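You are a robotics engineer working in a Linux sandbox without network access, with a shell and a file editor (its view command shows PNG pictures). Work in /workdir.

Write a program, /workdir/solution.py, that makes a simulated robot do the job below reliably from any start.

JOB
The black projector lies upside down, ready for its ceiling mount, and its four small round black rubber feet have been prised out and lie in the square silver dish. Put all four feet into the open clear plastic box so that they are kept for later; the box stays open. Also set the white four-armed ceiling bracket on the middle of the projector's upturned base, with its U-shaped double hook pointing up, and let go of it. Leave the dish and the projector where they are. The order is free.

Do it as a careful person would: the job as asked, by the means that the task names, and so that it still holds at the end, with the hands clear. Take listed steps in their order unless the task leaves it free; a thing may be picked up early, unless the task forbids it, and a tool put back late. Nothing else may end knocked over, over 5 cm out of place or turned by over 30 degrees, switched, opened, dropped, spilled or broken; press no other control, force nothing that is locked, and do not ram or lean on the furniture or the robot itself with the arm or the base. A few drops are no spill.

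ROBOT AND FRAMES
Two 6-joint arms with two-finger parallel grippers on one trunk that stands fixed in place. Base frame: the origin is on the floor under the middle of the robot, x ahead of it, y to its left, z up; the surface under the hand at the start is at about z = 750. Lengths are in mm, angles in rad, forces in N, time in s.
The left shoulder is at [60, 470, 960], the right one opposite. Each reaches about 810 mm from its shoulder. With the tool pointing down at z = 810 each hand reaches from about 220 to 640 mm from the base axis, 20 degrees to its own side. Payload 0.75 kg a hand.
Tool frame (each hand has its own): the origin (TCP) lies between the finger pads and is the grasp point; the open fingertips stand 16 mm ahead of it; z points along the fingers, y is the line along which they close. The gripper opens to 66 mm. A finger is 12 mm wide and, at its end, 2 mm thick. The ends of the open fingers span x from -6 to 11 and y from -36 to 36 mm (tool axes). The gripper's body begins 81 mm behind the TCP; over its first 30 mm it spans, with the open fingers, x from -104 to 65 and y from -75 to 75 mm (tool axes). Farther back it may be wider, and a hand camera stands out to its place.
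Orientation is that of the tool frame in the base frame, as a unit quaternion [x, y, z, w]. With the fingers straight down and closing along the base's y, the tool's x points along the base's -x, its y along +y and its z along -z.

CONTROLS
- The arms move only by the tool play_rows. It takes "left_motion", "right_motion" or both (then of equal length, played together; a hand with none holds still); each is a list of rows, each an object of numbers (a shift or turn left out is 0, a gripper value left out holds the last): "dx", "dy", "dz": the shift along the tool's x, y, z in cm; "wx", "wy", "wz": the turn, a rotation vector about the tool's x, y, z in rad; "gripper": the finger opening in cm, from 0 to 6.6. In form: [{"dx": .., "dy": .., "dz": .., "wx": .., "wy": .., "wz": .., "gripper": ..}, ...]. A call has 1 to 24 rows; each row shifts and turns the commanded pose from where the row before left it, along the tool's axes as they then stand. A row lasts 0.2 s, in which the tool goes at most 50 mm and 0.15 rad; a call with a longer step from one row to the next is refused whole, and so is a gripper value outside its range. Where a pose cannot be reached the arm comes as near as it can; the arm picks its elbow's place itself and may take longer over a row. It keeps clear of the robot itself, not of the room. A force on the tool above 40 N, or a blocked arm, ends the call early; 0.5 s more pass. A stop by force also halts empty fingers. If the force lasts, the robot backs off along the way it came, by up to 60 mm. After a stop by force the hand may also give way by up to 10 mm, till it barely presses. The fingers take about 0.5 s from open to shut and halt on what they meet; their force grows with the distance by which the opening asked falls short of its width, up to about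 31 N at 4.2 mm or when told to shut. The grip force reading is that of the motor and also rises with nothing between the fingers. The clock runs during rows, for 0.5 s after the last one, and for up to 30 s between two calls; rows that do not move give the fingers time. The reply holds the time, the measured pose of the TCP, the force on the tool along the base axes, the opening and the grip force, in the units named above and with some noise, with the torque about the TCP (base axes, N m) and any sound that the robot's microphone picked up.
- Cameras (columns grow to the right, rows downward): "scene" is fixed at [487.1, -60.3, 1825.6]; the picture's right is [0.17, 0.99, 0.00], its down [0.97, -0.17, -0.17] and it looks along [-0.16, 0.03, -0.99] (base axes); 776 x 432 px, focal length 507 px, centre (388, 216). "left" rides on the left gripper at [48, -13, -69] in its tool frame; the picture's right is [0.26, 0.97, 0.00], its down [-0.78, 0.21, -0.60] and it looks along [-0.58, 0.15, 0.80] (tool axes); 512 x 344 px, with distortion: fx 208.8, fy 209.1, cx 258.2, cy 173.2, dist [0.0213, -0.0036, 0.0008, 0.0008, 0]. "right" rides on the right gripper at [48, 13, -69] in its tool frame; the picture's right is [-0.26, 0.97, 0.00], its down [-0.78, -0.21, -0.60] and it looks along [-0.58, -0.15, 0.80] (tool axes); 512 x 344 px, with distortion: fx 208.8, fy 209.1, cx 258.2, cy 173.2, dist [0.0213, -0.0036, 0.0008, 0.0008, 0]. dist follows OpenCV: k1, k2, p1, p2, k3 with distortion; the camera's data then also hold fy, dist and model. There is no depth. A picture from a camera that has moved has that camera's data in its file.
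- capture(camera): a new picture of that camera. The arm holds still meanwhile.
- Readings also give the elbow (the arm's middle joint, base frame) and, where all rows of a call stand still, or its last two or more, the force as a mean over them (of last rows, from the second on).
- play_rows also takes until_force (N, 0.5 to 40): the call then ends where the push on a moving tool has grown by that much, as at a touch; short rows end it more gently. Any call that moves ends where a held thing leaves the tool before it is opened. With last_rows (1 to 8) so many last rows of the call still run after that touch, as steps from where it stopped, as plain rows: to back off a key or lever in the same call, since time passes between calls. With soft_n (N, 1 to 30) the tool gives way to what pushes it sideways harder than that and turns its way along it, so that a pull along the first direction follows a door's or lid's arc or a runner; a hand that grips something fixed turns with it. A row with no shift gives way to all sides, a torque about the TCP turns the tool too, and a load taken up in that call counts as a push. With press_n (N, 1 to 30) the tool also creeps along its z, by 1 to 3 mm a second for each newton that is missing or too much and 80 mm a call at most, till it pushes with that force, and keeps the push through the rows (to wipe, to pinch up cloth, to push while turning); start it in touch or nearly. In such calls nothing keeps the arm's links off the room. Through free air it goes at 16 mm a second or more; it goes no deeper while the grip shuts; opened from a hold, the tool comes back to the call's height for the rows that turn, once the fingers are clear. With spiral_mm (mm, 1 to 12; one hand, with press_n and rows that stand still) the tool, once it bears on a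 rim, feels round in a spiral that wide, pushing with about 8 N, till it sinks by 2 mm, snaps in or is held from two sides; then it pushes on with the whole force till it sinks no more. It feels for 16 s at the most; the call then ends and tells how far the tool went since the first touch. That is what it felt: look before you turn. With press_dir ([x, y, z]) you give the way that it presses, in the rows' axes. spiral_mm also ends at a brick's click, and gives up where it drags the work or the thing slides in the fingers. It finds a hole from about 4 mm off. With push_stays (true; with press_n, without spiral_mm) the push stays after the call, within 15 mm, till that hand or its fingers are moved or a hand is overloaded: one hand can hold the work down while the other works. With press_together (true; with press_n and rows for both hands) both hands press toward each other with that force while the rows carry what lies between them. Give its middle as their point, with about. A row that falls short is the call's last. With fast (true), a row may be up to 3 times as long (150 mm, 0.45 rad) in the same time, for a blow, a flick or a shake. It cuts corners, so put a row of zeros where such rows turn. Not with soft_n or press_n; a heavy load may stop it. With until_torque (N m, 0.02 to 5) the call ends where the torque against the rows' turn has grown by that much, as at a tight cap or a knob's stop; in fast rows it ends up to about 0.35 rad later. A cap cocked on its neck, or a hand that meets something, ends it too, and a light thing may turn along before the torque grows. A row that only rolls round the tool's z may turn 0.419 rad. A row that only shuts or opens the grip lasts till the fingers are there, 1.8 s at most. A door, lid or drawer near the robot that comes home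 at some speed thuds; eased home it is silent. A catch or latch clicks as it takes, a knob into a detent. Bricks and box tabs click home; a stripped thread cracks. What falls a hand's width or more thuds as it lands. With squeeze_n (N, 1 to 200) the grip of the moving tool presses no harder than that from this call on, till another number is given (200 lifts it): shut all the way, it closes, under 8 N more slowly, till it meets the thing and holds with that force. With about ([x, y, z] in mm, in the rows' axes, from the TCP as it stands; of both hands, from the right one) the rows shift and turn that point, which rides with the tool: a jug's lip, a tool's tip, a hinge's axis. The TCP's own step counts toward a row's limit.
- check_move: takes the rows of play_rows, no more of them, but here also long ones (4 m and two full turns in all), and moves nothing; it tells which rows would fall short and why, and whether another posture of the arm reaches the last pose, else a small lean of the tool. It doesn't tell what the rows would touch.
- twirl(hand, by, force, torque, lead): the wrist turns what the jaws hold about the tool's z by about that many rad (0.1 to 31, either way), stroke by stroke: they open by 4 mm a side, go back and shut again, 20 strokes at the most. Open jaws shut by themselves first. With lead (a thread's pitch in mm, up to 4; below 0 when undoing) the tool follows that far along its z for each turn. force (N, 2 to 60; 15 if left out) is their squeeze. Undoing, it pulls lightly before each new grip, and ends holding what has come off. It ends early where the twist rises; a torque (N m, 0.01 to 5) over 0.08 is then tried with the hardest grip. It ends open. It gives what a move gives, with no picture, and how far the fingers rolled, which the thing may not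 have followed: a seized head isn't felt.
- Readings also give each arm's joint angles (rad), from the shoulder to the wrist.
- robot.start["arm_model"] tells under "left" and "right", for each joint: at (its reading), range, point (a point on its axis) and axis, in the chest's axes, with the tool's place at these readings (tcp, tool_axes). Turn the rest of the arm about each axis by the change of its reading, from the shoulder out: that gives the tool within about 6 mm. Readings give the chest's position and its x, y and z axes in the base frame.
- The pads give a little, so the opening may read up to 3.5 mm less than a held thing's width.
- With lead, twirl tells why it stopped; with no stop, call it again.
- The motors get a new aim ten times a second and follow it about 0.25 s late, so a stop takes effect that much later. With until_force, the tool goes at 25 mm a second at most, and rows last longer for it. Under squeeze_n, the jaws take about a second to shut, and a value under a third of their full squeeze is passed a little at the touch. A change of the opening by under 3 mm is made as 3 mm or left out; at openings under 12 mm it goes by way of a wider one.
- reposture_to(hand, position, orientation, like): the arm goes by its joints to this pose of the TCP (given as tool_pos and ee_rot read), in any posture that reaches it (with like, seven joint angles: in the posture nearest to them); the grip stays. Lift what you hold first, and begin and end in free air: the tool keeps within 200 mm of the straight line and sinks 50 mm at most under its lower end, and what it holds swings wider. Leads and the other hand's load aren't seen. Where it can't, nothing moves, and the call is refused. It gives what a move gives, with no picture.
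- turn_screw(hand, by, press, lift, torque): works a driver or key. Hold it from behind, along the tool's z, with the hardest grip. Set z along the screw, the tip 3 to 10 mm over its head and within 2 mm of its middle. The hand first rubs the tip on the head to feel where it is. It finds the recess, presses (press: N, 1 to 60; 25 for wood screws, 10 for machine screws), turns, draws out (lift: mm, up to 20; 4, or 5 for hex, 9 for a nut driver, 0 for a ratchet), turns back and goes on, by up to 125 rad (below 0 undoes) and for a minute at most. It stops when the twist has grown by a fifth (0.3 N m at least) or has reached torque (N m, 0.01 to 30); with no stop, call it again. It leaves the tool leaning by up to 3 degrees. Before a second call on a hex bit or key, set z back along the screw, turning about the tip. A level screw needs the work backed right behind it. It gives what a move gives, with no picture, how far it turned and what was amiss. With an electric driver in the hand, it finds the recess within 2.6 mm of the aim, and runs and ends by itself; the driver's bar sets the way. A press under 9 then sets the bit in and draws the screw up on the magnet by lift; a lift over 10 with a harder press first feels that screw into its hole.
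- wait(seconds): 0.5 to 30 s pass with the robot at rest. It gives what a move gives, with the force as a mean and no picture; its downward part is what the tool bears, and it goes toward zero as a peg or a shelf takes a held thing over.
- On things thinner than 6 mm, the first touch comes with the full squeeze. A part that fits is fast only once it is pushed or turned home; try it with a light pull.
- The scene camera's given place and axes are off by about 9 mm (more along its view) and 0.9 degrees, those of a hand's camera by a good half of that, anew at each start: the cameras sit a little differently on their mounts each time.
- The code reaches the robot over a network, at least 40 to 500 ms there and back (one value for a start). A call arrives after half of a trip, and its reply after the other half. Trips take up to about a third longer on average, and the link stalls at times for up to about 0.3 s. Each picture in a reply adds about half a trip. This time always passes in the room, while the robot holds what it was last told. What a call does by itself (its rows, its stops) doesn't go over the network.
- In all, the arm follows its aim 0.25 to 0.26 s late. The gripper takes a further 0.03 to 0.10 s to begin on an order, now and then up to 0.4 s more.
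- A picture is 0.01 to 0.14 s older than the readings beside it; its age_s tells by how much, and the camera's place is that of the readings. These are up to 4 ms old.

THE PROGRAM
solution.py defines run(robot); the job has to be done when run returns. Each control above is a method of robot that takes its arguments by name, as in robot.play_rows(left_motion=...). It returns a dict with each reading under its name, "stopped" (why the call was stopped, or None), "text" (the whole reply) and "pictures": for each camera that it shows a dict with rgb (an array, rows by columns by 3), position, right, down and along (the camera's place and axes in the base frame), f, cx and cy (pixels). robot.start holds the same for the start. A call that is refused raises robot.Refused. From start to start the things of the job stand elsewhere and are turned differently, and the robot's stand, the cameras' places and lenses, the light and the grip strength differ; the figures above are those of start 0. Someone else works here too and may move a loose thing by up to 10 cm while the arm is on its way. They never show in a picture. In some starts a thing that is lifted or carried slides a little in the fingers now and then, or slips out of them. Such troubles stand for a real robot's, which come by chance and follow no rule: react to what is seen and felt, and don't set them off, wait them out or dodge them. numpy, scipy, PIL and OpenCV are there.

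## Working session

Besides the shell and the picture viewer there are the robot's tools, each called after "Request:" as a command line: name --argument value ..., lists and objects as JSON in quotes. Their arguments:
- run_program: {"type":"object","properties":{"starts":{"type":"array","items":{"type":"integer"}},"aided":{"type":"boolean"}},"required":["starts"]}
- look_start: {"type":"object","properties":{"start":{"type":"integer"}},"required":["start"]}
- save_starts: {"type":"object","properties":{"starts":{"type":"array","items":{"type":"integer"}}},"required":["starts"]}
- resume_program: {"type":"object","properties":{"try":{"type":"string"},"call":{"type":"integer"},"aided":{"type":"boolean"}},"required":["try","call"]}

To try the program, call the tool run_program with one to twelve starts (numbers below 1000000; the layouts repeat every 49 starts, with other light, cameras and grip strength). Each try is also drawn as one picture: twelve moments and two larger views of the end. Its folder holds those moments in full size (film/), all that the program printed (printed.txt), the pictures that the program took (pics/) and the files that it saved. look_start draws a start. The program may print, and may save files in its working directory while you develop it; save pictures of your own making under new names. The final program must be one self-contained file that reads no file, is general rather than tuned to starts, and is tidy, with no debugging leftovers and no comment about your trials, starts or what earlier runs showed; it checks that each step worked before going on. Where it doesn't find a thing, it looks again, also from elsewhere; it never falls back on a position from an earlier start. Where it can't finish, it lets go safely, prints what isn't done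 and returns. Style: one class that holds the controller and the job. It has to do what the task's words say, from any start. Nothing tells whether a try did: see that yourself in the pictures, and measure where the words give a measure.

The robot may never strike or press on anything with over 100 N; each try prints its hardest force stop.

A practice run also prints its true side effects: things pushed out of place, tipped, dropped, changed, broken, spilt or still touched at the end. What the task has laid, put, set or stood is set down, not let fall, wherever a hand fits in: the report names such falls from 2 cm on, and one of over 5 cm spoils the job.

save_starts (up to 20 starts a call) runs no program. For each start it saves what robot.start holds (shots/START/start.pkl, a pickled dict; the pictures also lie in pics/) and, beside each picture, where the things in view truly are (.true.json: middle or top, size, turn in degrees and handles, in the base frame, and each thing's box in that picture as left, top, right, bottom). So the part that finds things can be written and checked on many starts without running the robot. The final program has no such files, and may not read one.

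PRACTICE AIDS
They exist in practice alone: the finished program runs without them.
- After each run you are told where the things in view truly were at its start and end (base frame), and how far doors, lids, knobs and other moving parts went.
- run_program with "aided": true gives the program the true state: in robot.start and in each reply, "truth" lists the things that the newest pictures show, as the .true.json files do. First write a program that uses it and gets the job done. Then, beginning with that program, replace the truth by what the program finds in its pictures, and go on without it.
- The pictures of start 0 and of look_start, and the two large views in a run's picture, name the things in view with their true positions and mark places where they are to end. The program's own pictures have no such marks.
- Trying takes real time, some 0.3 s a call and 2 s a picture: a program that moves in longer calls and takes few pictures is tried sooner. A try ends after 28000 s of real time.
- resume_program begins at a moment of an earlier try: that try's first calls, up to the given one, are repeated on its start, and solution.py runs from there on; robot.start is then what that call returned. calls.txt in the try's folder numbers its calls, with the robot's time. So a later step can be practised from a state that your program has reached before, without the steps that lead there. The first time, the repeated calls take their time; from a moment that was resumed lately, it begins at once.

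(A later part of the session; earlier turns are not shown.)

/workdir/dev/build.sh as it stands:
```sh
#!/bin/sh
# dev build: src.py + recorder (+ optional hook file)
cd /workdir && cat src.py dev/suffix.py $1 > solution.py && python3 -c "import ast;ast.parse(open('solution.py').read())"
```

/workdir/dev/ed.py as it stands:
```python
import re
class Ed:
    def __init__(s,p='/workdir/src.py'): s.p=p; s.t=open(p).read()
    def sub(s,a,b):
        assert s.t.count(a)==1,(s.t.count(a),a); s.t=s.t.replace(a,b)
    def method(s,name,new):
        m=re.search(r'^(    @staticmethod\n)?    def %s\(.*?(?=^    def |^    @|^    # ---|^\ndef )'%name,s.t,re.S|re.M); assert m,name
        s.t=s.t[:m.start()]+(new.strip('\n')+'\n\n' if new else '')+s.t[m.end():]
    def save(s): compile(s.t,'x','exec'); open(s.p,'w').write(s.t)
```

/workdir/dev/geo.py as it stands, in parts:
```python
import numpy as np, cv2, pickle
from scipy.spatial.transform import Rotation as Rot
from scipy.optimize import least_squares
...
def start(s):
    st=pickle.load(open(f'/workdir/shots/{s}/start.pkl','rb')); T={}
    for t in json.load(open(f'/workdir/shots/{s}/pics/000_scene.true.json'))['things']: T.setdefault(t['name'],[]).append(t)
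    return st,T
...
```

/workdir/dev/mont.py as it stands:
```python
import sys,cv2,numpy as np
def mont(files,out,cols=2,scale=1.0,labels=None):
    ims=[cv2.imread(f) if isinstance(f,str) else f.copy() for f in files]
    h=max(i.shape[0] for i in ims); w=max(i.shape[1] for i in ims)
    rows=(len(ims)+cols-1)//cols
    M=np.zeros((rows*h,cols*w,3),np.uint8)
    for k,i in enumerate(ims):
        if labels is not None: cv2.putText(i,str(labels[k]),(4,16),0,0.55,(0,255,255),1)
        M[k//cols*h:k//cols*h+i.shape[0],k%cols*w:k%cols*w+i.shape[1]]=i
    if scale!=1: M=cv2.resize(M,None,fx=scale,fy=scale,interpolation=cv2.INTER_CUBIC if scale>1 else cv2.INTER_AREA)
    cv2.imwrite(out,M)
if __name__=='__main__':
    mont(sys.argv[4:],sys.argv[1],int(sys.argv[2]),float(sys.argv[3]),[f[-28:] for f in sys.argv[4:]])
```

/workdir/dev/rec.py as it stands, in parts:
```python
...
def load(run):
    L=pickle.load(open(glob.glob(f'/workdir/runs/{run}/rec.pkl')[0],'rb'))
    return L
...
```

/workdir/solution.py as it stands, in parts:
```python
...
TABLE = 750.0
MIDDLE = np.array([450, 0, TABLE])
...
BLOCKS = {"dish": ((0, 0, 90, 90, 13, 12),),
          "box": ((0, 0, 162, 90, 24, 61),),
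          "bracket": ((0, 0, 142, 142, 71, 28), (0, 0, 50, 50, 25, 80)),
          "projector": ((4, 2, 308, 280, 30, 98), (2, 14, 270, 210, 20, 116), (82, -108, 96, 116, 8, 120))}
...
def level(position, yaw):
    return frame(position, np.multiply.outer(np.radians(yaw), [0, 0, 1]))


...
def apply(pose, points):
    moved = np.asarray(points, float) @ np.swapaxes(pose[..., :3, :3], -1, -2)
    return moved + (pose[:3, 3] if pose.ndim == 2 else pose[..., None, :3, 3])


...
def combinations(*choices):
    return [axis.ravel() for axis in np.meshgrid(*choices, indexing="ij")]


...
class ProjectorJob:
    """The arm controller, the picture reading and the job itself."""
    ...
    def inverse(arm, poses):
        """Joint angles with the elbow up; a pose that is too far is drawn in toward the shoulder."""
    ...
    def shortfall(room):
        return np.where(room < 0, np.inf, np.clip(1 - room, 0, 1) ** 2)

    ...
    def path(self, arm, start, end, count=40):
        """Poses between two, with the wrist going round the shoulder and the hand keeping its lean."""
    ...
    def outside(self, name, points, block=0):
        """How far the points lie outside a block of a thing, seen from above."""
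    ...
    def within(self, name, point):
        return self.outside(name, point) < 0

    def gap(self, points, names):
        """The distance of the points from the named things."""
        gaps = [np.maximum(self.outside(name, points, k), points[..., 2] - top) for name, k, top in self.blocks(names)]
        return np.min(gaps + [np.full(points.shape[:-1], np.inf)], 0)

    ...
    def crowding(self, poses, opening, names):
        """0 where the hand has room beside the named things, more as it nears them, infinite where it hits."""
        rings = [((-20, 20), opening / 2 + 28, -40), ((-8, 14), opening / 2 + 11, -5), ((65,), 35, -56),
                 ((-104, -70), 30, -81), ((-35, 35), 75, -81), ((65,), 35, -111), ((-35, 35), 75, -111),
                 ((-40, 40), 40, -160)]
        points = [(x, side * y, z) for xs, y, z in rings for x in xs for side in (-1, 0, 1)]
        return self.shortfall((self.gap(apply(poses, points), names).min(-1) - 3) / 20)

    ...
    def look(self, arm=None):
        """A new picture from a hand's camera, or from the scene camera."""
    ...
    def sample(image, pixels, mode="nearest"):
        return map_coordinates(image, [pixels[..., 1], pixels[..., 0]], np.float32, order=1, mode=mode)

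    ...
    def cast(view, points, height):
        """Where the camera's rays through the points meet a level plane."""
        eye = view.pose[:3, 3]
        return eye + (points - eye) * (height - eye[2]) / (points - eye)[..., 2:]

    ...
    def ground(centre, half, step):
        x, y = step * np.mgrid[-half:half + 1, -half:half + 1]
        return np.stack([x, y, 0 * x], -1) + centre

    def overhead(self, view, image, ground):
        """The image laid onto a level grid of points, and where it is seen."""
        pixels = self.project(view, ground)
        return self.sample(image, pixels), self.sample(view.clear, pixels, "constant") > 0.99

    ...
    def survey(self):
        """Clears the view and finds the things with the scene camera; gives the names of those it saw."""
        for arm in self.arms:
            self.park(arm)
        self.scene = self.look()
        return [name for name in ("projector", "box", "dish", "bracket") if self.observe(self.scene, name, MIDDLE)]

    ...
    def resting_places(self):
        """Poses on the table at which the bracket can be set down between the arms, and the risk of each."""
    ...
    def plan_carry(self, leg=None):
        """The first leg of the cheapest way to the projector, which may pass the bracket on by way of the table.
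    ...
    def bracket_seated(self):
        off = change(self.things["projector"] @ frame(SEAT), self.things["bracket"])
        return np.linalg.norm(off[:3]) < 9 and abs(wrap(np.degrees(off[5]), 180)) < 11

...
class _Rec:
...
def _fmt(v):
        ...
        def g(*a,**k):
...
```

View /tmp/m.png

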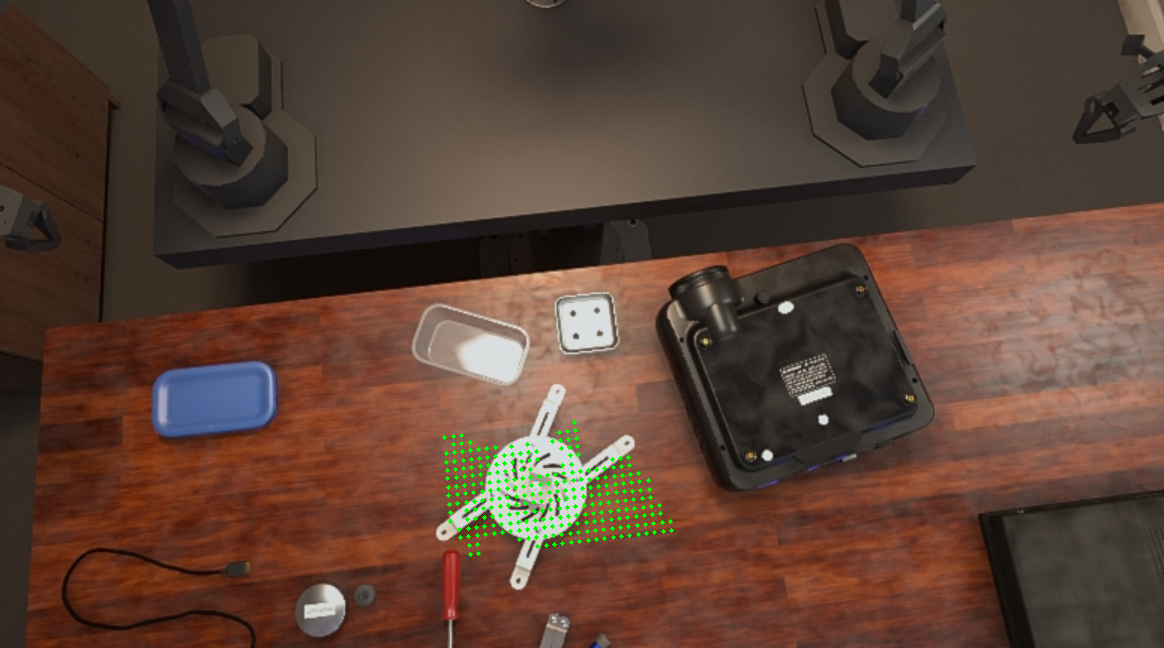

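```bash
cd /workdir && cat > /tmp/t.py <<'E'
import sys,time; sys.path.insert(0,'/workdir/dev'); sys.path.insert(0,'/workdir')
import geo,pickle
from mont import mont
from solution import *
from solution import _fmt
class Fake:
    def __init__(s,st): s.start=st; s.next=st
    def capture(s,camera): return s.next
ims=[]
dt=cv2.distanceTransform
def spy(f,*a): ims.append(cv2.cvtColor(f*200,cv2.COLOR_GRAY2BGR)); return dt(f,*a)
cv2.distanceTransform=spy
for s in (1,3,9,10,25,27):
    st,T=geo.start(s); L=pickle.load(open(f'/workdir/runs/007_start{s}/log.pkl','rb')); R=Fake(st); J=ProjectorJob(R); R.next=L[0][2]
    for a in J.arms: a.parked=True
    J.survey(); P,r=J.resting_places()
    G=J.ground(MIDDLE,125,4.)
    ims[-1][J.gap(G,('box','projector','dish'))<0]//=np.uint8([1,2,2]); ims[-1][J.gap(G,('box','projector','dish'))<0,0]=255
    for p in P[:,:3,3]: i,j,_=np.int32((p-MIDDLE)/4+125); ims[-1][i,j]=(0,0,255)
mont(ims,'/tmp/m.png',3,1.6)
E
OMP_NUM_THREADS=1 python3 /tmp/t.py
```

```text
(no output)
```

View /tmp/m.png

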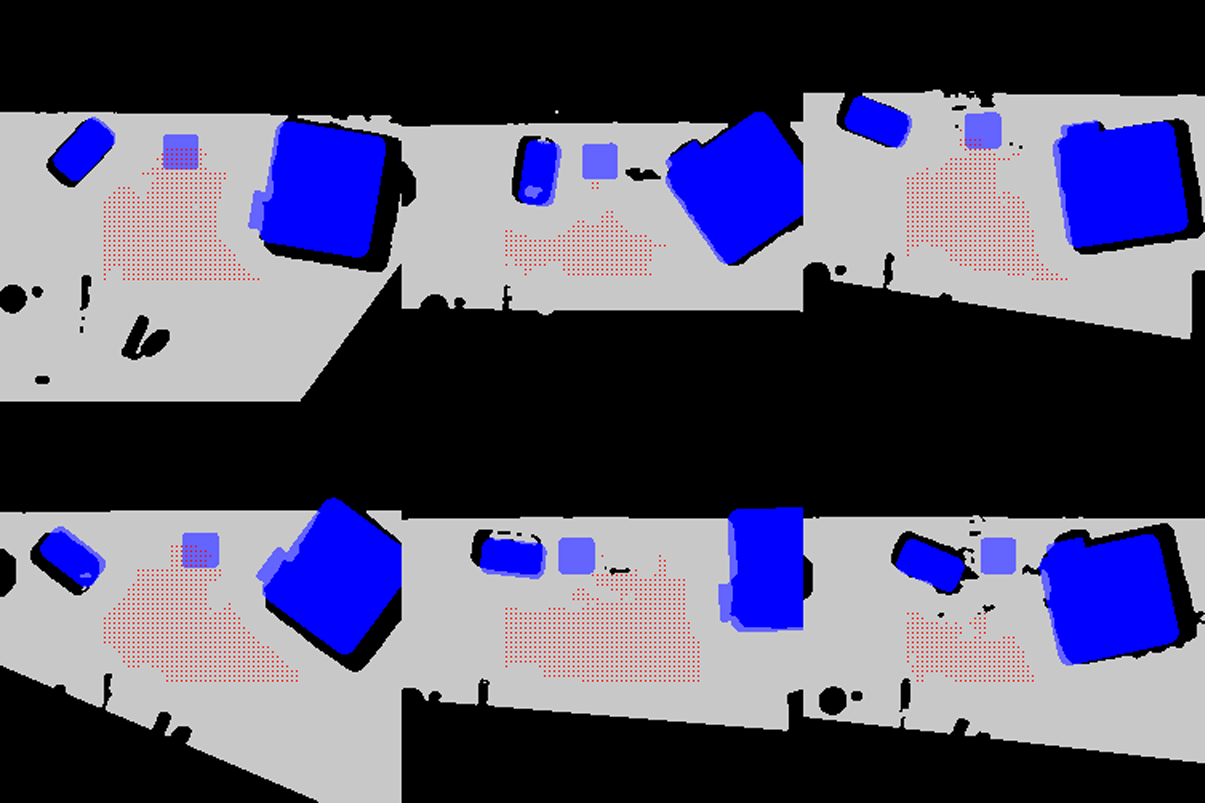

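```bash
cd /workdir && cat > /tmp/t.py <<'E'
import sys,time; sys.path.insert(0,'/workdir/dev'); sys.path.insert(0,'/workdir')
import geo,pickle
from mont import mont
from solution import *
class Fake:
    def __init__(s,st): s.start=st; s.next=st
    def capture(s,camera): return s.next
ims=[]
for s in range(35):
    st,T=geo.start(s); J=ProjectorJob(Fake(st)); v=J.look()
    G=J.ground(MIDDLE,125,4.); red,seen=J.overhead(v,v.redness,G); wood=np.median(red[seen&(red>.25)]); r=cv2.medianBlur(red/wood,3)
    im=np.full(r.shape+(3,),200,np.uint8); im[r<.45]=(0,200,255); im[r<.35]=(0,0,255); im[r<.27]=0; im[r>1.45]=(255,0,0); im[~seen]=60
    ims.append(im[35:215,35:205])
mont(ims,'/tmp/m.png',7,1,list(range(35)))
E
OMP_NUM_THREADS=1 python3 /tmp/t.py
```

```text
(no output)
```

View /tmp/m.png

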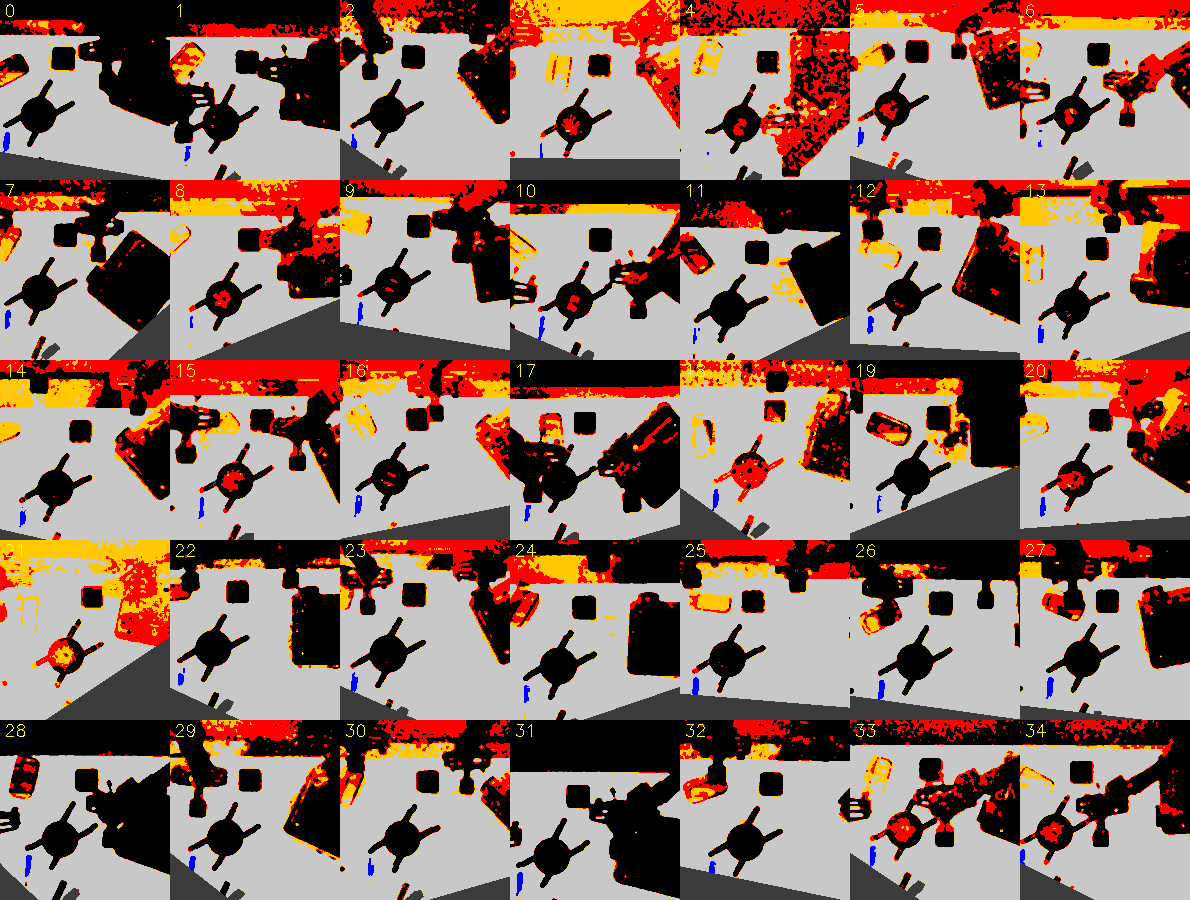

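```bash
cd /workdir && cat > /tmp/e.py <<'E'
import sys; sys.path.insert(0,'/workdir/dev')
from ed import Ed
e=Ed()
e.method('resting_places','''
    def bare_wood(self, ground):
        """Where the scene picture shows the table with nothing on it but the things of the job."""
        redness, seen = self.overhead(self.scene, self.scene.redness, ground)
        grey = np.median(redness[self.within("projector", ground)])
        wood = np.median(redness[seen & (redness > grey + 0.15)])
        share = cv2.medianBlur((redness - grey) / (wood - grey), 3)
        bare = np.uint8(seen & (share > 0.35) & (share < 1.6))
        edge = ground[(bare.mean(1) > 0.3).argmax(), 0, 0]
        covered = apply(self.things["bracket"], self.models["bracket"].edges[:, :3])
        bare[cKDTree(self.cast(self.scene, covered, TABLE)).query(ground)[0] < 18] = 1
        bare[self.gap(ground, BLOCKS) < 14] = 1
        return bare, edge

    def resting_places(self):
        """Poses on the table at which the bracket can be set down between the arms, and the risk of each."""
        step, half = 4.0, 125
        bare, table_edge = self.bare_wood(self.ground(MIDDLE, half, step))
        room = step * cv2.distanceTransform(bare, cv2.DIST_L2, 5)
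        x, y, yaw = combinations(np.arange(240, 660, 12), np.arange(-240, 241, 12), np.arange(0, 180, 6))
        places, risk = level(np.stack([x, y, 0 * x + TABLE], 1), yaw), 0
        edges = self.models["bracket"].edges[:, :3]
        edges = np.vstack([edges, edges * [-1, -1, 1]])
        for part, over_dish in ((edges[edges[:, 2] < 10][::3], np.inf), (edges[edges[:, 2] > 10][::5], 1.0)):
            points = apply(places, part)
            clearance = np.minimum(self.gap(points, ("box", "projector")), points[..., 0] - table_edge).min(1)
            unknown = self.sample(room, (points - MIDDLE)[..., 1::-1] / step + half).min(1)
            risk = risk + 2 * self.shortfall((clearance - 10) / 20) + 4 * self.shortfall(unknown / 26)
            risk = risk + np.minimum(self.shortfall((self.outside("dish", points).min(1) - 5) / 15), over_dish)
            places, risk = places[np.isfinite(risk)], risk[np.isfinite(risk)]
        return places, risk
''')
e.sub('''the things of the job."""
        redness''','''the things of the job, and its near edge."""
        redness''')
e.sub('from scipy.spatial.transform','from scipy.spatial import cKDTree\nfrom scipy.spatial.transform')
e.save()
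E
python3 /tmp/e.py && sh dev/build.sh && cat > dev/t_plan3.py <<'E'
import sys,time; sys.path.insert(0,'/workdir/dev'); sys.path.insert(0,'/workdir')
import geo,pickle
from solution import *
from solution import _fmt
class Fake:
    def __init__(s,st): s.start=st; s.next=st
    def capture(s,camera): return s.next
N={'dish':'screw dish','box':'food box','bracket':'ceiling bracket','projector':'projector'}
for s in map(int,sys.argv[1:]) if sys.argv[1:] else range(35):
    st,T=geo.start(s); J=ProjectorJob(Fake(st))
    for n,m in N.items(): t=T[m][0]; J.things[n]=level((*t['centre'][:2],750),t['yaw']+44.2*(n=='bracket'))
    d=J.things['dish'][:3,3]
    J.bare_wood=lambda g:(np.uint8((g[...,0]>d[0]-100)&(g[...,0]<d[0]+380)&~((g[...,0]>d[0]+300)&(abs(g[...,1]-d[1]+240)<12))),d[0]-100)
    o=[]
    for k in range(4):
        leg=J.plan_carry()
        if leg is None: o.append('NONE'); break
        g0=J.things['bracket']@leg.hold
        J.things['bracket']=B=leg.goal@np.linalg.inv(leg.hold)
        E=apply(B,J.models['bracket'].edges[:,:3])
        o.append('%s el %.2f/%.2f cr %.1f/%.1f'%(_fmt(leg)[4:-1],J.inverse(leg.arm,g0)[2],J.inverse(leg.arm,leg.goal)[2],*J.crowding(np.array([g0,leg.goal]),66,('box','projector')))+('' if B[2,3]>800 else ' gap %d dish %d'%(J.gap(E,('box','projector')).min(),J.outside('dish',E).min())))
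        if J.bracket_seated(): break
    print(s,' | '.join(o))
E
OMP_NUM_THREADS=1 python3 dev/t_plan3.py
```

```text
0 R <408.4 -32.1 808.7 y83.8 t5.0> el 0.78/0.89 cr 0.0/0.0 gap 30 dish -23 | L <415.4 258.2 925.4 y-87.2 t20.0> el 0.72/1.66 cr 0.1/0.0
1 R <339.0 -34.7 809.0 y23.8 t10.0> el 0.69/1.25 cr 0.0/0.0 gap 31 dish 5 | L <417.0 302.5 924.3 y-75.2 t0.0> el 0.61/1.58 cr 0.0/0.0
2 R <411.1 -73.0 809.0 y-18.2 t10.0> el 0.69/1.08 cr 0.0/0.0 gap 34 dish -36 | L <416.8 302.0 925.7 y61.8 t30.0> el 0.68/1.59 cr 0.0/0.0
3 R <491.4 24.0 809.7 y-0.2 t40.0> el 1.10/0.59 cr 0.0/0.0 gap 27 dish 15 | L <410.7 363.9 925.6 y57.8 t25.0> el 0.72/1.77 cr 0.0/0.0
4 R <469.8 -60.8 809.4 y-24.2 t20.0> el 0.71/0.78 cr 0.0/0.0 gap 33 dish 22 | L <352.0 236.0 925.7 y23.8 t35.0> el 0.68/1.87 cr 0.0/0.0
5 R <503.0 -82.2 809.4 y119.8 t20.0> el 1.07/0.58 cr 0.0/0.0 gap 26 dish 9 | L <406.0 279.1 925.7 y40.8 t40.0> el 0.55/1.75 cr 0.0/0.0
6 R <445.1 48.8 809.6 y35.8 t25.0> el 1.02/0.72 cr 0.0/0.0 gap 36 dish 21 | L <430.0 421.9 924.3 y64.8 t0.0> el 0.67/1.67 cr 0.0/0.0
7 R <394.8 -116.3 808.7 y107.8 t5.0> el 0.78/1.31 cr 0.0/0.0 gap 34 dish -42 | L <519.2 191.6 925.7 y-103.2 t35.0> el 0.71/1.02 cr 0.0/0.0
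8 R <411.0 -85.3 809.0 y-24.2 t10.0> el 0.69/1.12 cr 0.0/0.0 gap 29 dish -33 | L <421.6 244.9 925.7 y26.8 t30.0> el 0.64/1.66 cr 0.0/0.0
9 R <292.1 -46.2 808.3 y23.8 t0.0> el 0.80/1.28 cr 0.0/0.0 gap 30 dish 5 | L <424.6 298.3 924.3 y32.8 t0.0> el 0.71/1.54 cr 0.0/0.0
10 R <470.0 -24.2 809.4 y-6.2 t20.0> el 0.71/0.70 cr 0.0/0.0 gap 36 dish 19 | L <399.1 351.9 925.7 y-103.2 t30.0> el 0.65/1.75 cr 0.0/0.0
11 R <443.4 -58.7 809.6 y113.8 t25.0> el 0.65/0.97 cr 0.0/0.0 gap 71 dish -39 | L <496.4 282.7 925.6 y51.8 t25.0> el 0.65/1.30 cr 0.0/0.0
12 R <383.0 -44.9 809.0 y107.8 t10.0> el 0.69/1.10 cr 0.0/0.0 gap 17 dish -29 | L <493.5 212.9 925.2 y-1.2 t15.0> el 0.74/1.28 cr 0.0/0.0
13 R <443.4 -58.7 809.6 y113.8 t25.0> el 0.65/0.97 cr 0.0/0.0 gap 66 dish -39 | L <475.9 267.6 925.6 y-73.2 t25.0> el 0.65/1.54 cr 0.0/0.0
14 R <457.2 -84.7 809.6 y-30.2 t25.0> el 0.65/0.96 cr 0.0/0.0 gap 25 dish -35 | L <480.8 272.2 925.7 y66.8 t35.0> el 0.60/1.20 cr 0.0/0.0
15 R <515.4 23.9 809.7 y5.8 t40.0> el 1.10/0.56 cr 0.0/0.0 gap 26 dish 48 | L <456.5 366.8 925.7 y52.8 t35.0> el 0.68/1.69 cr 0.0/0.0
16 R <407.9 72.7 809.7 y95.8 t30.0> el 1.10/0.69 cr 0.0/0.0 gap 26 dish 17 | L <434.2 382.7 924.3 y63.8 t0.0> el 0.98/1.62 cr 0.0/0.0
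17 R <528.6 -60.3 809.7 y-24.2 t30.0> el 1.10/0.48 cr 0.0/0.0 gap 16 dish 9 | L <447.6 242.1 925.6 y-115.2 t45.0> el 0.58/1.36 cr 0.2/0.0
18 R <442.6 -94.5 809.4 y131.8 t20.0> el 0.71/0.95 cr 0.0/0.0 gap 33 dish 17 | L <462.7 245.3 925.7 y10.8 t35.0> el 0.68/1.69 cr 0.0/0.0
19 R <491.9 -23.3 809.7 y101.8 t30.0> el 0.94/0.68 cr 0.0/0.0 gap 23 dish 5 | L <398.6 277.7 925.7 y25.8 t30.0> el 0.67/1.83 cr 0.0/0.0
20 R <483.0 -97.3 809.0 y-24.2 t10.0> el 0.69/0.85 cr 0.0/0.0 gap 37 dish 16 | L <427.5 260.5 925.6 y-98.2 t45.0> el 0.53/1.66 cr 0.0/0.0
21 R <492.7 -36.2 809.7 y-18.2 t30.0> el 0.94/0.64 cr 0.0/0.0 gap 21 dish 24 | L <388.8 253.7 925.7 y12.8 t35.0> el 0.68/1.91 cr 0.0/0.0
22 R <458.6 -63.6 808.3 y-54.2 t0.0> el 1.01/0.68 cr 0.0/0.0 gap 42 dish 18 | L <462.6 243.1 925.7 y22.8 t30.0> el 0.76/1.56 cr 0.0/0.0
23 R <339.0 -46.7 809.0 y23.8 t10.0> el 0.69/1.31 cr 0.0/0.0 gap 41 dish 7 | L <429.5 336.4 925.0 y52.8 t10.0> el 0.50/1.63 cr 0.0/0.0
24 R <445.3 -60.3 809.6 y-12.2 t25.0> el 0.65/1.05 cr 0.0/0.0 gap 24 dish -39 | L <529.0 270.4 925.7 y20.8 t35.0> el 0.65/1.45 cr 0.0/0.0
25 R <432.8 61.1 809.6 y53.8 t25.0> el 1.02/0.74 cr 0.0/0.0 gap 71 dish 20 | L <362.9 484.0 924.3 y114.8 t0.0> el 0.83/1.93 cr 0.0/0.0
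26 R <456.4 72.6 809.7 y53.8 t30.0> el 0.94/0.67 cr 0.0/0.0 gap 34 dish 18 | L <363.5 433.0 924.3 y-64.2 t0.0> el 0.76/1.92 cr 0.0/0.0
27 R <395.0 1.8 809.4 y119.8 t20.0> el 0.71/0.83 cr 0.0/0.0 gap 20 dish -40 | L <452.9 280.8 924.7 y35.8 t5.0> el 0.73/1.43 cr 0.0/0.0
28 R <337.9 0.8 809.4 y23.8 t20.0> el 0.71/1.23 cr 0.0/0.0 gap 25 dish 8 | L <522.7 294.2 924.3 y3.8 t0.0> el 0.88/1.07 cr 0.0/0.0
29 R <429.8 -141.5 809.0 y131.8 t10.0> el 0.69/1.21 cr 0.0/0.0 gap 32 dish 9 | L <479.6 231.0 925.6 y-1.2 t45.0> el 0.60/1.78 cr 0.0/0.0
30 R <337.9 0.8 809.4 y23.8 t20.0> el 0.71/1.23 cr 0.0/0.0 gap 60 dish 8 | L <424.3 418.5 924.3 y67.8 t0.0> el 0.89/1.69 cr 0.0/0.0
31 R <456.2 -34.0 809.4 y83.8 t20.0> el 0.73/0.97 cr 0.0/0.0 gap 23 dish -23 | L <587.0 204.3 925.6 y9.8 t25.0> el 0.50/0.91 cr 0.0/0.0
32 R <337.9 0.8 809.4 y23.8 t20.0> el 0.71/1.23 cr 0.0/0.0 gap 50 dish 8 | L <424.0 446.5 924.3 y73.8 t0.0> el 0.88/1.70 cr 0.0/0.0
33 R <396.3 26.7 809.2 y83.8 t15.0> el 1.12/0.81 cr 0.0/0.0 gap 27 dish 10 | L <394.4 316.8 924.3 y-86.2 t0.0> el 0.75/1.69 cr 0.0/0.0
34 R <373.6 15.5 808.7 y65.8 t5.0> el 1.10/0.76 cr 0.0/0.0 gap 33 dish 16 | L <347.4 342.0 924.3 y-63.2 t0.0> el 0.80/1.89 cr 0.0/0.0
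```

Request:
run_program --starts '[1,27,17]' --aided true

```text
start 1: the program ran to its end; ended at 362 s after 207 calls; force stops 1, the hardest at 40 N; side effects: none; picture: runs/011_start1/film.png
truly, at the start (base frame, mm): rubber foot middle [312.0, -32.0, 756.0], turned -90.0 degrees; food box middle [325.0, -286.0, 780.0], turned 138.0 degrees; rubber foot middle [312.0, -68.0, 756.0], turned -90.0 degrees; rubber foot middle [348.0, -32.0, 756.0], turned -90.0 degrees; rubber foot middle [348.0, -68.0, 756.0], turned -90.0 degrees; ceiling bracket middle [560.0, -150.0, 775.0], turned -90.0 degrees; projector middle [414.0, 295.0, 810.0], turned -9.0 degrees; screw dish middle [330.0, -50.0, 756.0], turned -90.0 degrees; tilt foot middle [414.0, 198.0, 857.0], turned -9.0 degrees; first bracket arm middle [481.0, -135.0, 767.0], slid to 0.0 (shut -46.0, open 24.0); first arm pivot middle [502.0, -147.0, 774.0], turned to 0.0 degrees (shut -60.0, open 40.0); lens cap middle [469.0, 128.0, 822.0], turned -9.0 degrees; bracket yoke middle [560.0, -150.0, 792.0], turned to 0.0 degrees (shut 0.0, open 360.0); focus ring middle [470.0, 138.0, 822.0], turned to 20.0 degrees (shut 0.0, open 120.0); fourth arm pivot middle [563.0, -211.0, 774.0], turned to -0.0 degrees (shut -60.0, open 40.0); fourth bracket arm middle [576.0, -233.0, 767.0], slid to 0.0 (shut -48.0, open 22.0)
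truly, at the end (base frame, mm): food box middle [325.0, -286.0, 780.0], turned 138.0 degrees; ceiling bracket middle [415.0, 314.0, 884.0], turned -55.0 degrees; projector middle [414.0, 295.0, 810.0], turned -9.0 degrees; screw dish middle [350.0, -63.0, 756.0], turned -92.0 degrees; second bracket arm middle [354.0, 372.0, 876.0], slid to -0.1 (shut -48.0, open 22.0); lid middle [380.0, -600.0, 763.0], turned -90.0 degrees; second arm pivot middle [378.0, 361.0, 883.0], turned to 0.7 degrees (shut -60.0, open 40.0); dust filter middle [278.0, 347.0, 817.0], turned -9.0 degrees; bracket yoke middle [415.0, 314.0, 901.0], turned to 1.1 degrees (shut 0.0, open 360.0); third arm pivot middle [464.0, 345.0, 883.0], turned to 0.0 degrees (shut -60.0, open 40.0); first bracket arm middle [342.0, 281.0, 876.0], slid to 0.0 (shut -46.0, open 24.0); first arm pivot middle [366.0, 283.0, 883.0], turned to -1.2 degrees (shut -60.0, open 40.0); third bracket arm middle [476.0, 346.0, 876.0], slid to -0.1 (shut -34.0, open 36.0); fourth arm pivot middle [453.0, 266.0, 883.0], turned to 1.3 degrees (shut -60.0, open 40.0)
truly, parts that move: first bracket arm slides from -46 (shut) to 24 (open) mm: 0 at the start, 0 to 0 on the way, 0 at the end; first arm pivot turns from -60 (shut) to 40 (open) degrees: 0 at the start, -1.2 to 0.1 on the way, -1.2 at the end; bracket yoke turns from 0 (shut) to 360 (open) degrees: 0 at the start, 0 to 1.6 on the way, 1.1 at the end; focus ring turns from 0 (shut) to 120 (open) degrees: 20 at the start, 20 to 20 on the way, 20 at the end; fourth arm pivot turns from -60 (shut) to 40 (open) degrees: -0 at the start, -0 to 1.3 on the way, 1.3 at the end; fourth bracket arm slides from -48 (shut) to 22 (open) mm: 0 at the start, -0.1 to 0 on the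 way, -0.1 at the end; second bracket arm slides from -48 (shut) to 22 (open) mm: -0 at the start, -0.1 to -0 on the way, -0.1 at the end; second arm pivot turns from -60 (shut) to 40 (open) degrees: 0 at the start, -0.2 to 0.7 on the way, 0.7 at the end
g was cut short: stopped in row 3 (left hand): the force on the tool passed its limit at 40 N (the readings are from after the stop); the commanded pose is now the measured one
calls 208 seated True cpu 19 feet 4

start 27: the program ran to its end; ended at 717 s after 332 calls; force stops 19, the hardest at 40 N; side effects: none; picture: runs/011_start27/film.png
truly, at the start (base frame, mm): rubber foot middle [312.0, 18.0, 756.0], turned -90.0 degrees; food box middle [353.0, -169.0, 780.0], turned -114.0 degrees; rubber foot middle [312.0, -18.0, 756.0], turned -90.0 degrees; rubber foot middle [348.0, 18.0, 756.0], turned -90.0 degrees; rubber foot middle [348.0, -18.0, 756.0], turned -90.0 degrees; ceiling bracket middle [560.0, -100.0, 775.0], turned -90.0 degrees; projector middle [438.0, 276.0, 810.0], turned -78.0 degrees; screw dish middle [330.0, 0.0, 756.0], turned -90.0 degrees; lens cap middle [303.0, 164.0, 822.0], turned -78.0 degrees; focus ring middle [312.0, 166.0, 822.0], turned to 20.0 degrees (shut 0.0, open 120.0); tilt foot middle [347.0, 240.0, 857.0], turned -78.0 degrees; first bracket arm middle [481.0, -85.0, 767.0], slid to 0.0 (shut -46.0, open 24.0); first arm pivot middle [502.0, -97.0, 774.0], turned to 0.0 degrees (shut -60.0, open 40.0); bracket yoke middle [560.0, -99.0, 792.0], turned to 0.0 degrees (shut 0.0, open 360.0); second arm pivot middle [557.0, -39.0, 774.0], turned to 0.0 degrees (shut -60.0, open 40.0); fourth arm pivot middle [563.0, -160.0, 774.0], turned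 to -0.0 degrees (shut -60.0, open 40.0)
truly, at the end (base frame, mm): food box middle [353.0, -169.0, 780.0], turned -114.0 degrees; ceiling bracket middle [451.0, 274.0, 884.0], turned 58.0 degrees; projector middle [438.0, 276.0, 810.0], turned -78.0 degrees; screw dish middle [292.0, 25.0, 756.0], turned -107.0 degrees; lid middle [380.0, -550.0, 763.0], turned -90.0 degrees; dust filter middle [438.0, 421.0, 817.0], turned -78.0 degrees; third bracket arm middle [398.0, 318.0, 876.0], slid to 0.1 (shut -34.0, open 36.0); third arm pivot middle [403.0, 307.0, 883.0], turned to -4.1 degrees (shut -60.0, open 40.0); fourth bracket arm middle [480.0, 352.0, 876.0], slid to 0.0 (shut -48.0, open 22.0); fourth arm pivot middle [480.0, 327.0, 883.0], turned to 0.5 degrees (shut -60.0, open 40.0); bracket yoke middle [450.0, 273.0, 901.0], turned to 2.8 degrees (shut 0.0, open 360.0); tilt foot middle [347.0, 240.0, 857.0], turned -78.0 degrees
truly, parts that move: focus ring turns from 0 (shut) to 120 (open) degrees: 20 at the start, 20 to 20 on the way, 20 at the end; first bracket arm slides from -46 (shut) to 24 (open) mm: 0 at the start, -0.5 to 0 on the way, -0.5 at the end; first arm pivot turns from -60 (shut) to 40 (open) degrees: 0 at the start, -0.6 to 0.4 on the way, -0.6 at the end; bracket yoke turns from 0 (shut) to 360 (open) degrees: 0 at the start, 0 to 4.3 on the way, 2.8 at the end; second arm pivot turns from -60 (shut) to 40 (open) degrees: 0 at the start, 0 to 18.8 on the way, 18.8 at the end; fourth arm pivot turns from -60 (shut) to 40 (open) degrees: -0 at the start, -0.1 to 0.5 on the way, 0.5 at the end; second bracket arm slides from -48 (shut) to 22 (open) mm: -0 at the start, -12.5 to -0 on the way, -12.5 at the end; fourth bracket arm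 slides from -48 (shut) to 22 (open) mm: 0 at the start, 0 to 0 on the way, 0 at the end
g was cut short: stopped in row 3 (right hand): the force on the tool passed its limit at 40 N (the readings are from after the stop); the commanded pose is now the measured one
g was cut short: stopped in row 6 (left hand): the force on the tool passed its limit at 40 N (the readings are from after the stop); the commanded pose is now the measured one
g was cut short: stopped in row 6 (left hand): the force on the tool passed its limit at 40 N (the readings are from after the stop); the commanded pose is now the measured one
g was cut short: stopped in row 5 (left hand): the force on the tool passed its limit at 40 N (the readings are from after the stop); the commanded pose is now the measured one
g was cut short: stopped in row 6 (left hand): the force on the tool passed its limit at 40 N (the readings are from after the stop); the commanded pose is now the measured one
g was cut short: stopped in row 6 (left hand): the force on the tool passed its limit at 40 N (the readings are from after the stop); the commanded pose is now the measured one
g was cut short: stopped in row 5 (left hand): the force on the tool passed its limit at 40 N (the readings are from after the stop); the commanded pose is now the measured one
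g was cut short: stopped in row 6 (left hand): the force on the tool passed its limit at 40 N (the readings are from after the stop); the commanded pose is now the measured one
g was cut short: stopped in row 3 (left hand): the force on the tool passed its limit at 40 N (the readings are from after the stop); the commanded pose is now the measured one
g was cut short: stopped in row 7 (left hand): the force on the tool passed its limit at 40 N (the readings are from after the stop); the commanded pose is now the measured one
calls 333 seated True cpu 43 feet 4

start 17: the program ran to its end; ended at 803 s after 353 calls; force stops 12, the hardest at 40 N; side effects: none; picture: runs/011_start17/film.png
truly, at the start (base frame, mm): rubber foot middle [312.0, -32.0, 756.0], turned -90.0 degrees; food box middle [360.0, -176.0, 780.0], turned 5.0 degrees; rubber foot middle [312.0, -68.0, 756.0], turned -90.0 degrees; rubber foot middle [348.0, -32.0, 756.0], turned -90.0 degrees; rubber foot middle [348.0, -68.0, 756.0], turned -90.0 degrees; ceiling bracket middle [560.0, -150.0, 775.0], turned -90.0 degrees; projector middle [438.0, 233.0, 810.0], turned -49.0 degrees; screw dish middle [330.0, -50.0, 756.0], turned -90.0 degrees; tilt foot middle [375.0, 159.0, 857.0], turned -49.0 degrees; lens cap middle [373.0, 70.0, 822.0], turned -49.0 degrees; focus ring middle [380.0, 77.0, 822.0], turned to 20.0 degrees (shut 0.0, open 120.0); first bracket arm middle [481.0, -135.0, 767.0], slid to 0.0 (shut -46.0, open 24.0); first arm pivot middle [502.0, -147.0, 774.0], turned to 0.0 degrees (shut -60.0, open 40.0); bracket yoke middle [560.0, -150.0, 792.0], turned to 0.0 degrees (shut 0.0, open 360.0); dust filter middle [368.0, 360.0, 817.0], turned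 -49.0 degrees; second bracket arm middle [544.0, -67.0, 767.0], slid to -0.0 (shut -48.0, open 22.0)
truly, at the end (base frame, mm): food box middle [360.0, -175.0, 780.0], turned 5.0 degrees; ceiling bracket middle [492.0, -53.0, 805.0], turned -173.0 degrees; projector middle [438.0, 233.0, 810.0], turned -49.0 degrees; screw dish middle [317.0, -57.0, 756.0], turned -92.0 degrees; lid middle [380.0, -600.0, 763.0], turned -90.0 degrees; dust filter middle [368.0, 360.0, 817.0], turned -49.0 degrees
truly, parts that move: focus ring turns from 0 (shut) to 120 (open) degrees: 20 at the start, 20 to 20 on the way, 20 at the end; first bracket arm slides from -46 (shut) to 24 (open) mm: 0 at the start, -0.1 to 0 on the way, -0.1 at the end; first arm pivot turns from -60 (shut) to 40 (open) degrees: 0 at the start, -1.1 to 0 on the way, -1.1 at the end; bracket yoke turns from 0 (shut) to 360 (open) degrees: 0 at the start, -0.5 to 0.2 on the way, -0.1 at the end; second bracket arm slides from -48 (shut) to 22 (open) mm: -0 at the start, -0.3 to -0 on the way, -0.3 at the end; fourth arm pivot turns from -60 (shut) to 40 (open) degrees: -0 at the start, -0.1 to 0.2 on the way, 0.1 at the end; second arm pivot turns from -60 (shut) to 40 (open) degrees: 0 at the start, -0.6 to 0 on the way, -0.3 at the end; fourth bracket arm slides from -48 (shut) to 22 (open) mm: 0 at the start, 0 to 0 on the way, -0 at the end
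g was cut short: stopped in row 4 (left hand): the force on the tool passed its limit at 40 N (the readings are from after the stop); the commanded pose is now the measured one
g was cut short: stopped in row 4 (left hand): the force on the tool passed its limit at 40 N (the readings are from after the stop); the commanded pose is now the measured one
g was cut short: stopped in row 6 (left hand): the force on the tool passed its limit at 40 N (the readings are from after the stop); the commanded pose is now the measured one
g was cut short: stopped in row 4 (left hand): the force on the tool passed its limit at 40 N (the readings are from after the stop); the commanded pose is now the measured one
g was cut short: stopped in row 4 (right hand): the force on the tool passed its limit at 40 N (the readings are from after the stop); the commanded pose is now the measured one
g was cut short: stopped in row 6 (right hand): the force on the tool passed its limit at 40 N (the readings are from after the stop); the commanded pose is now the measured one
Not done: the bracket was not seen on the middle of the projector.
calls 354 seated False cpu 73 feet 4
```

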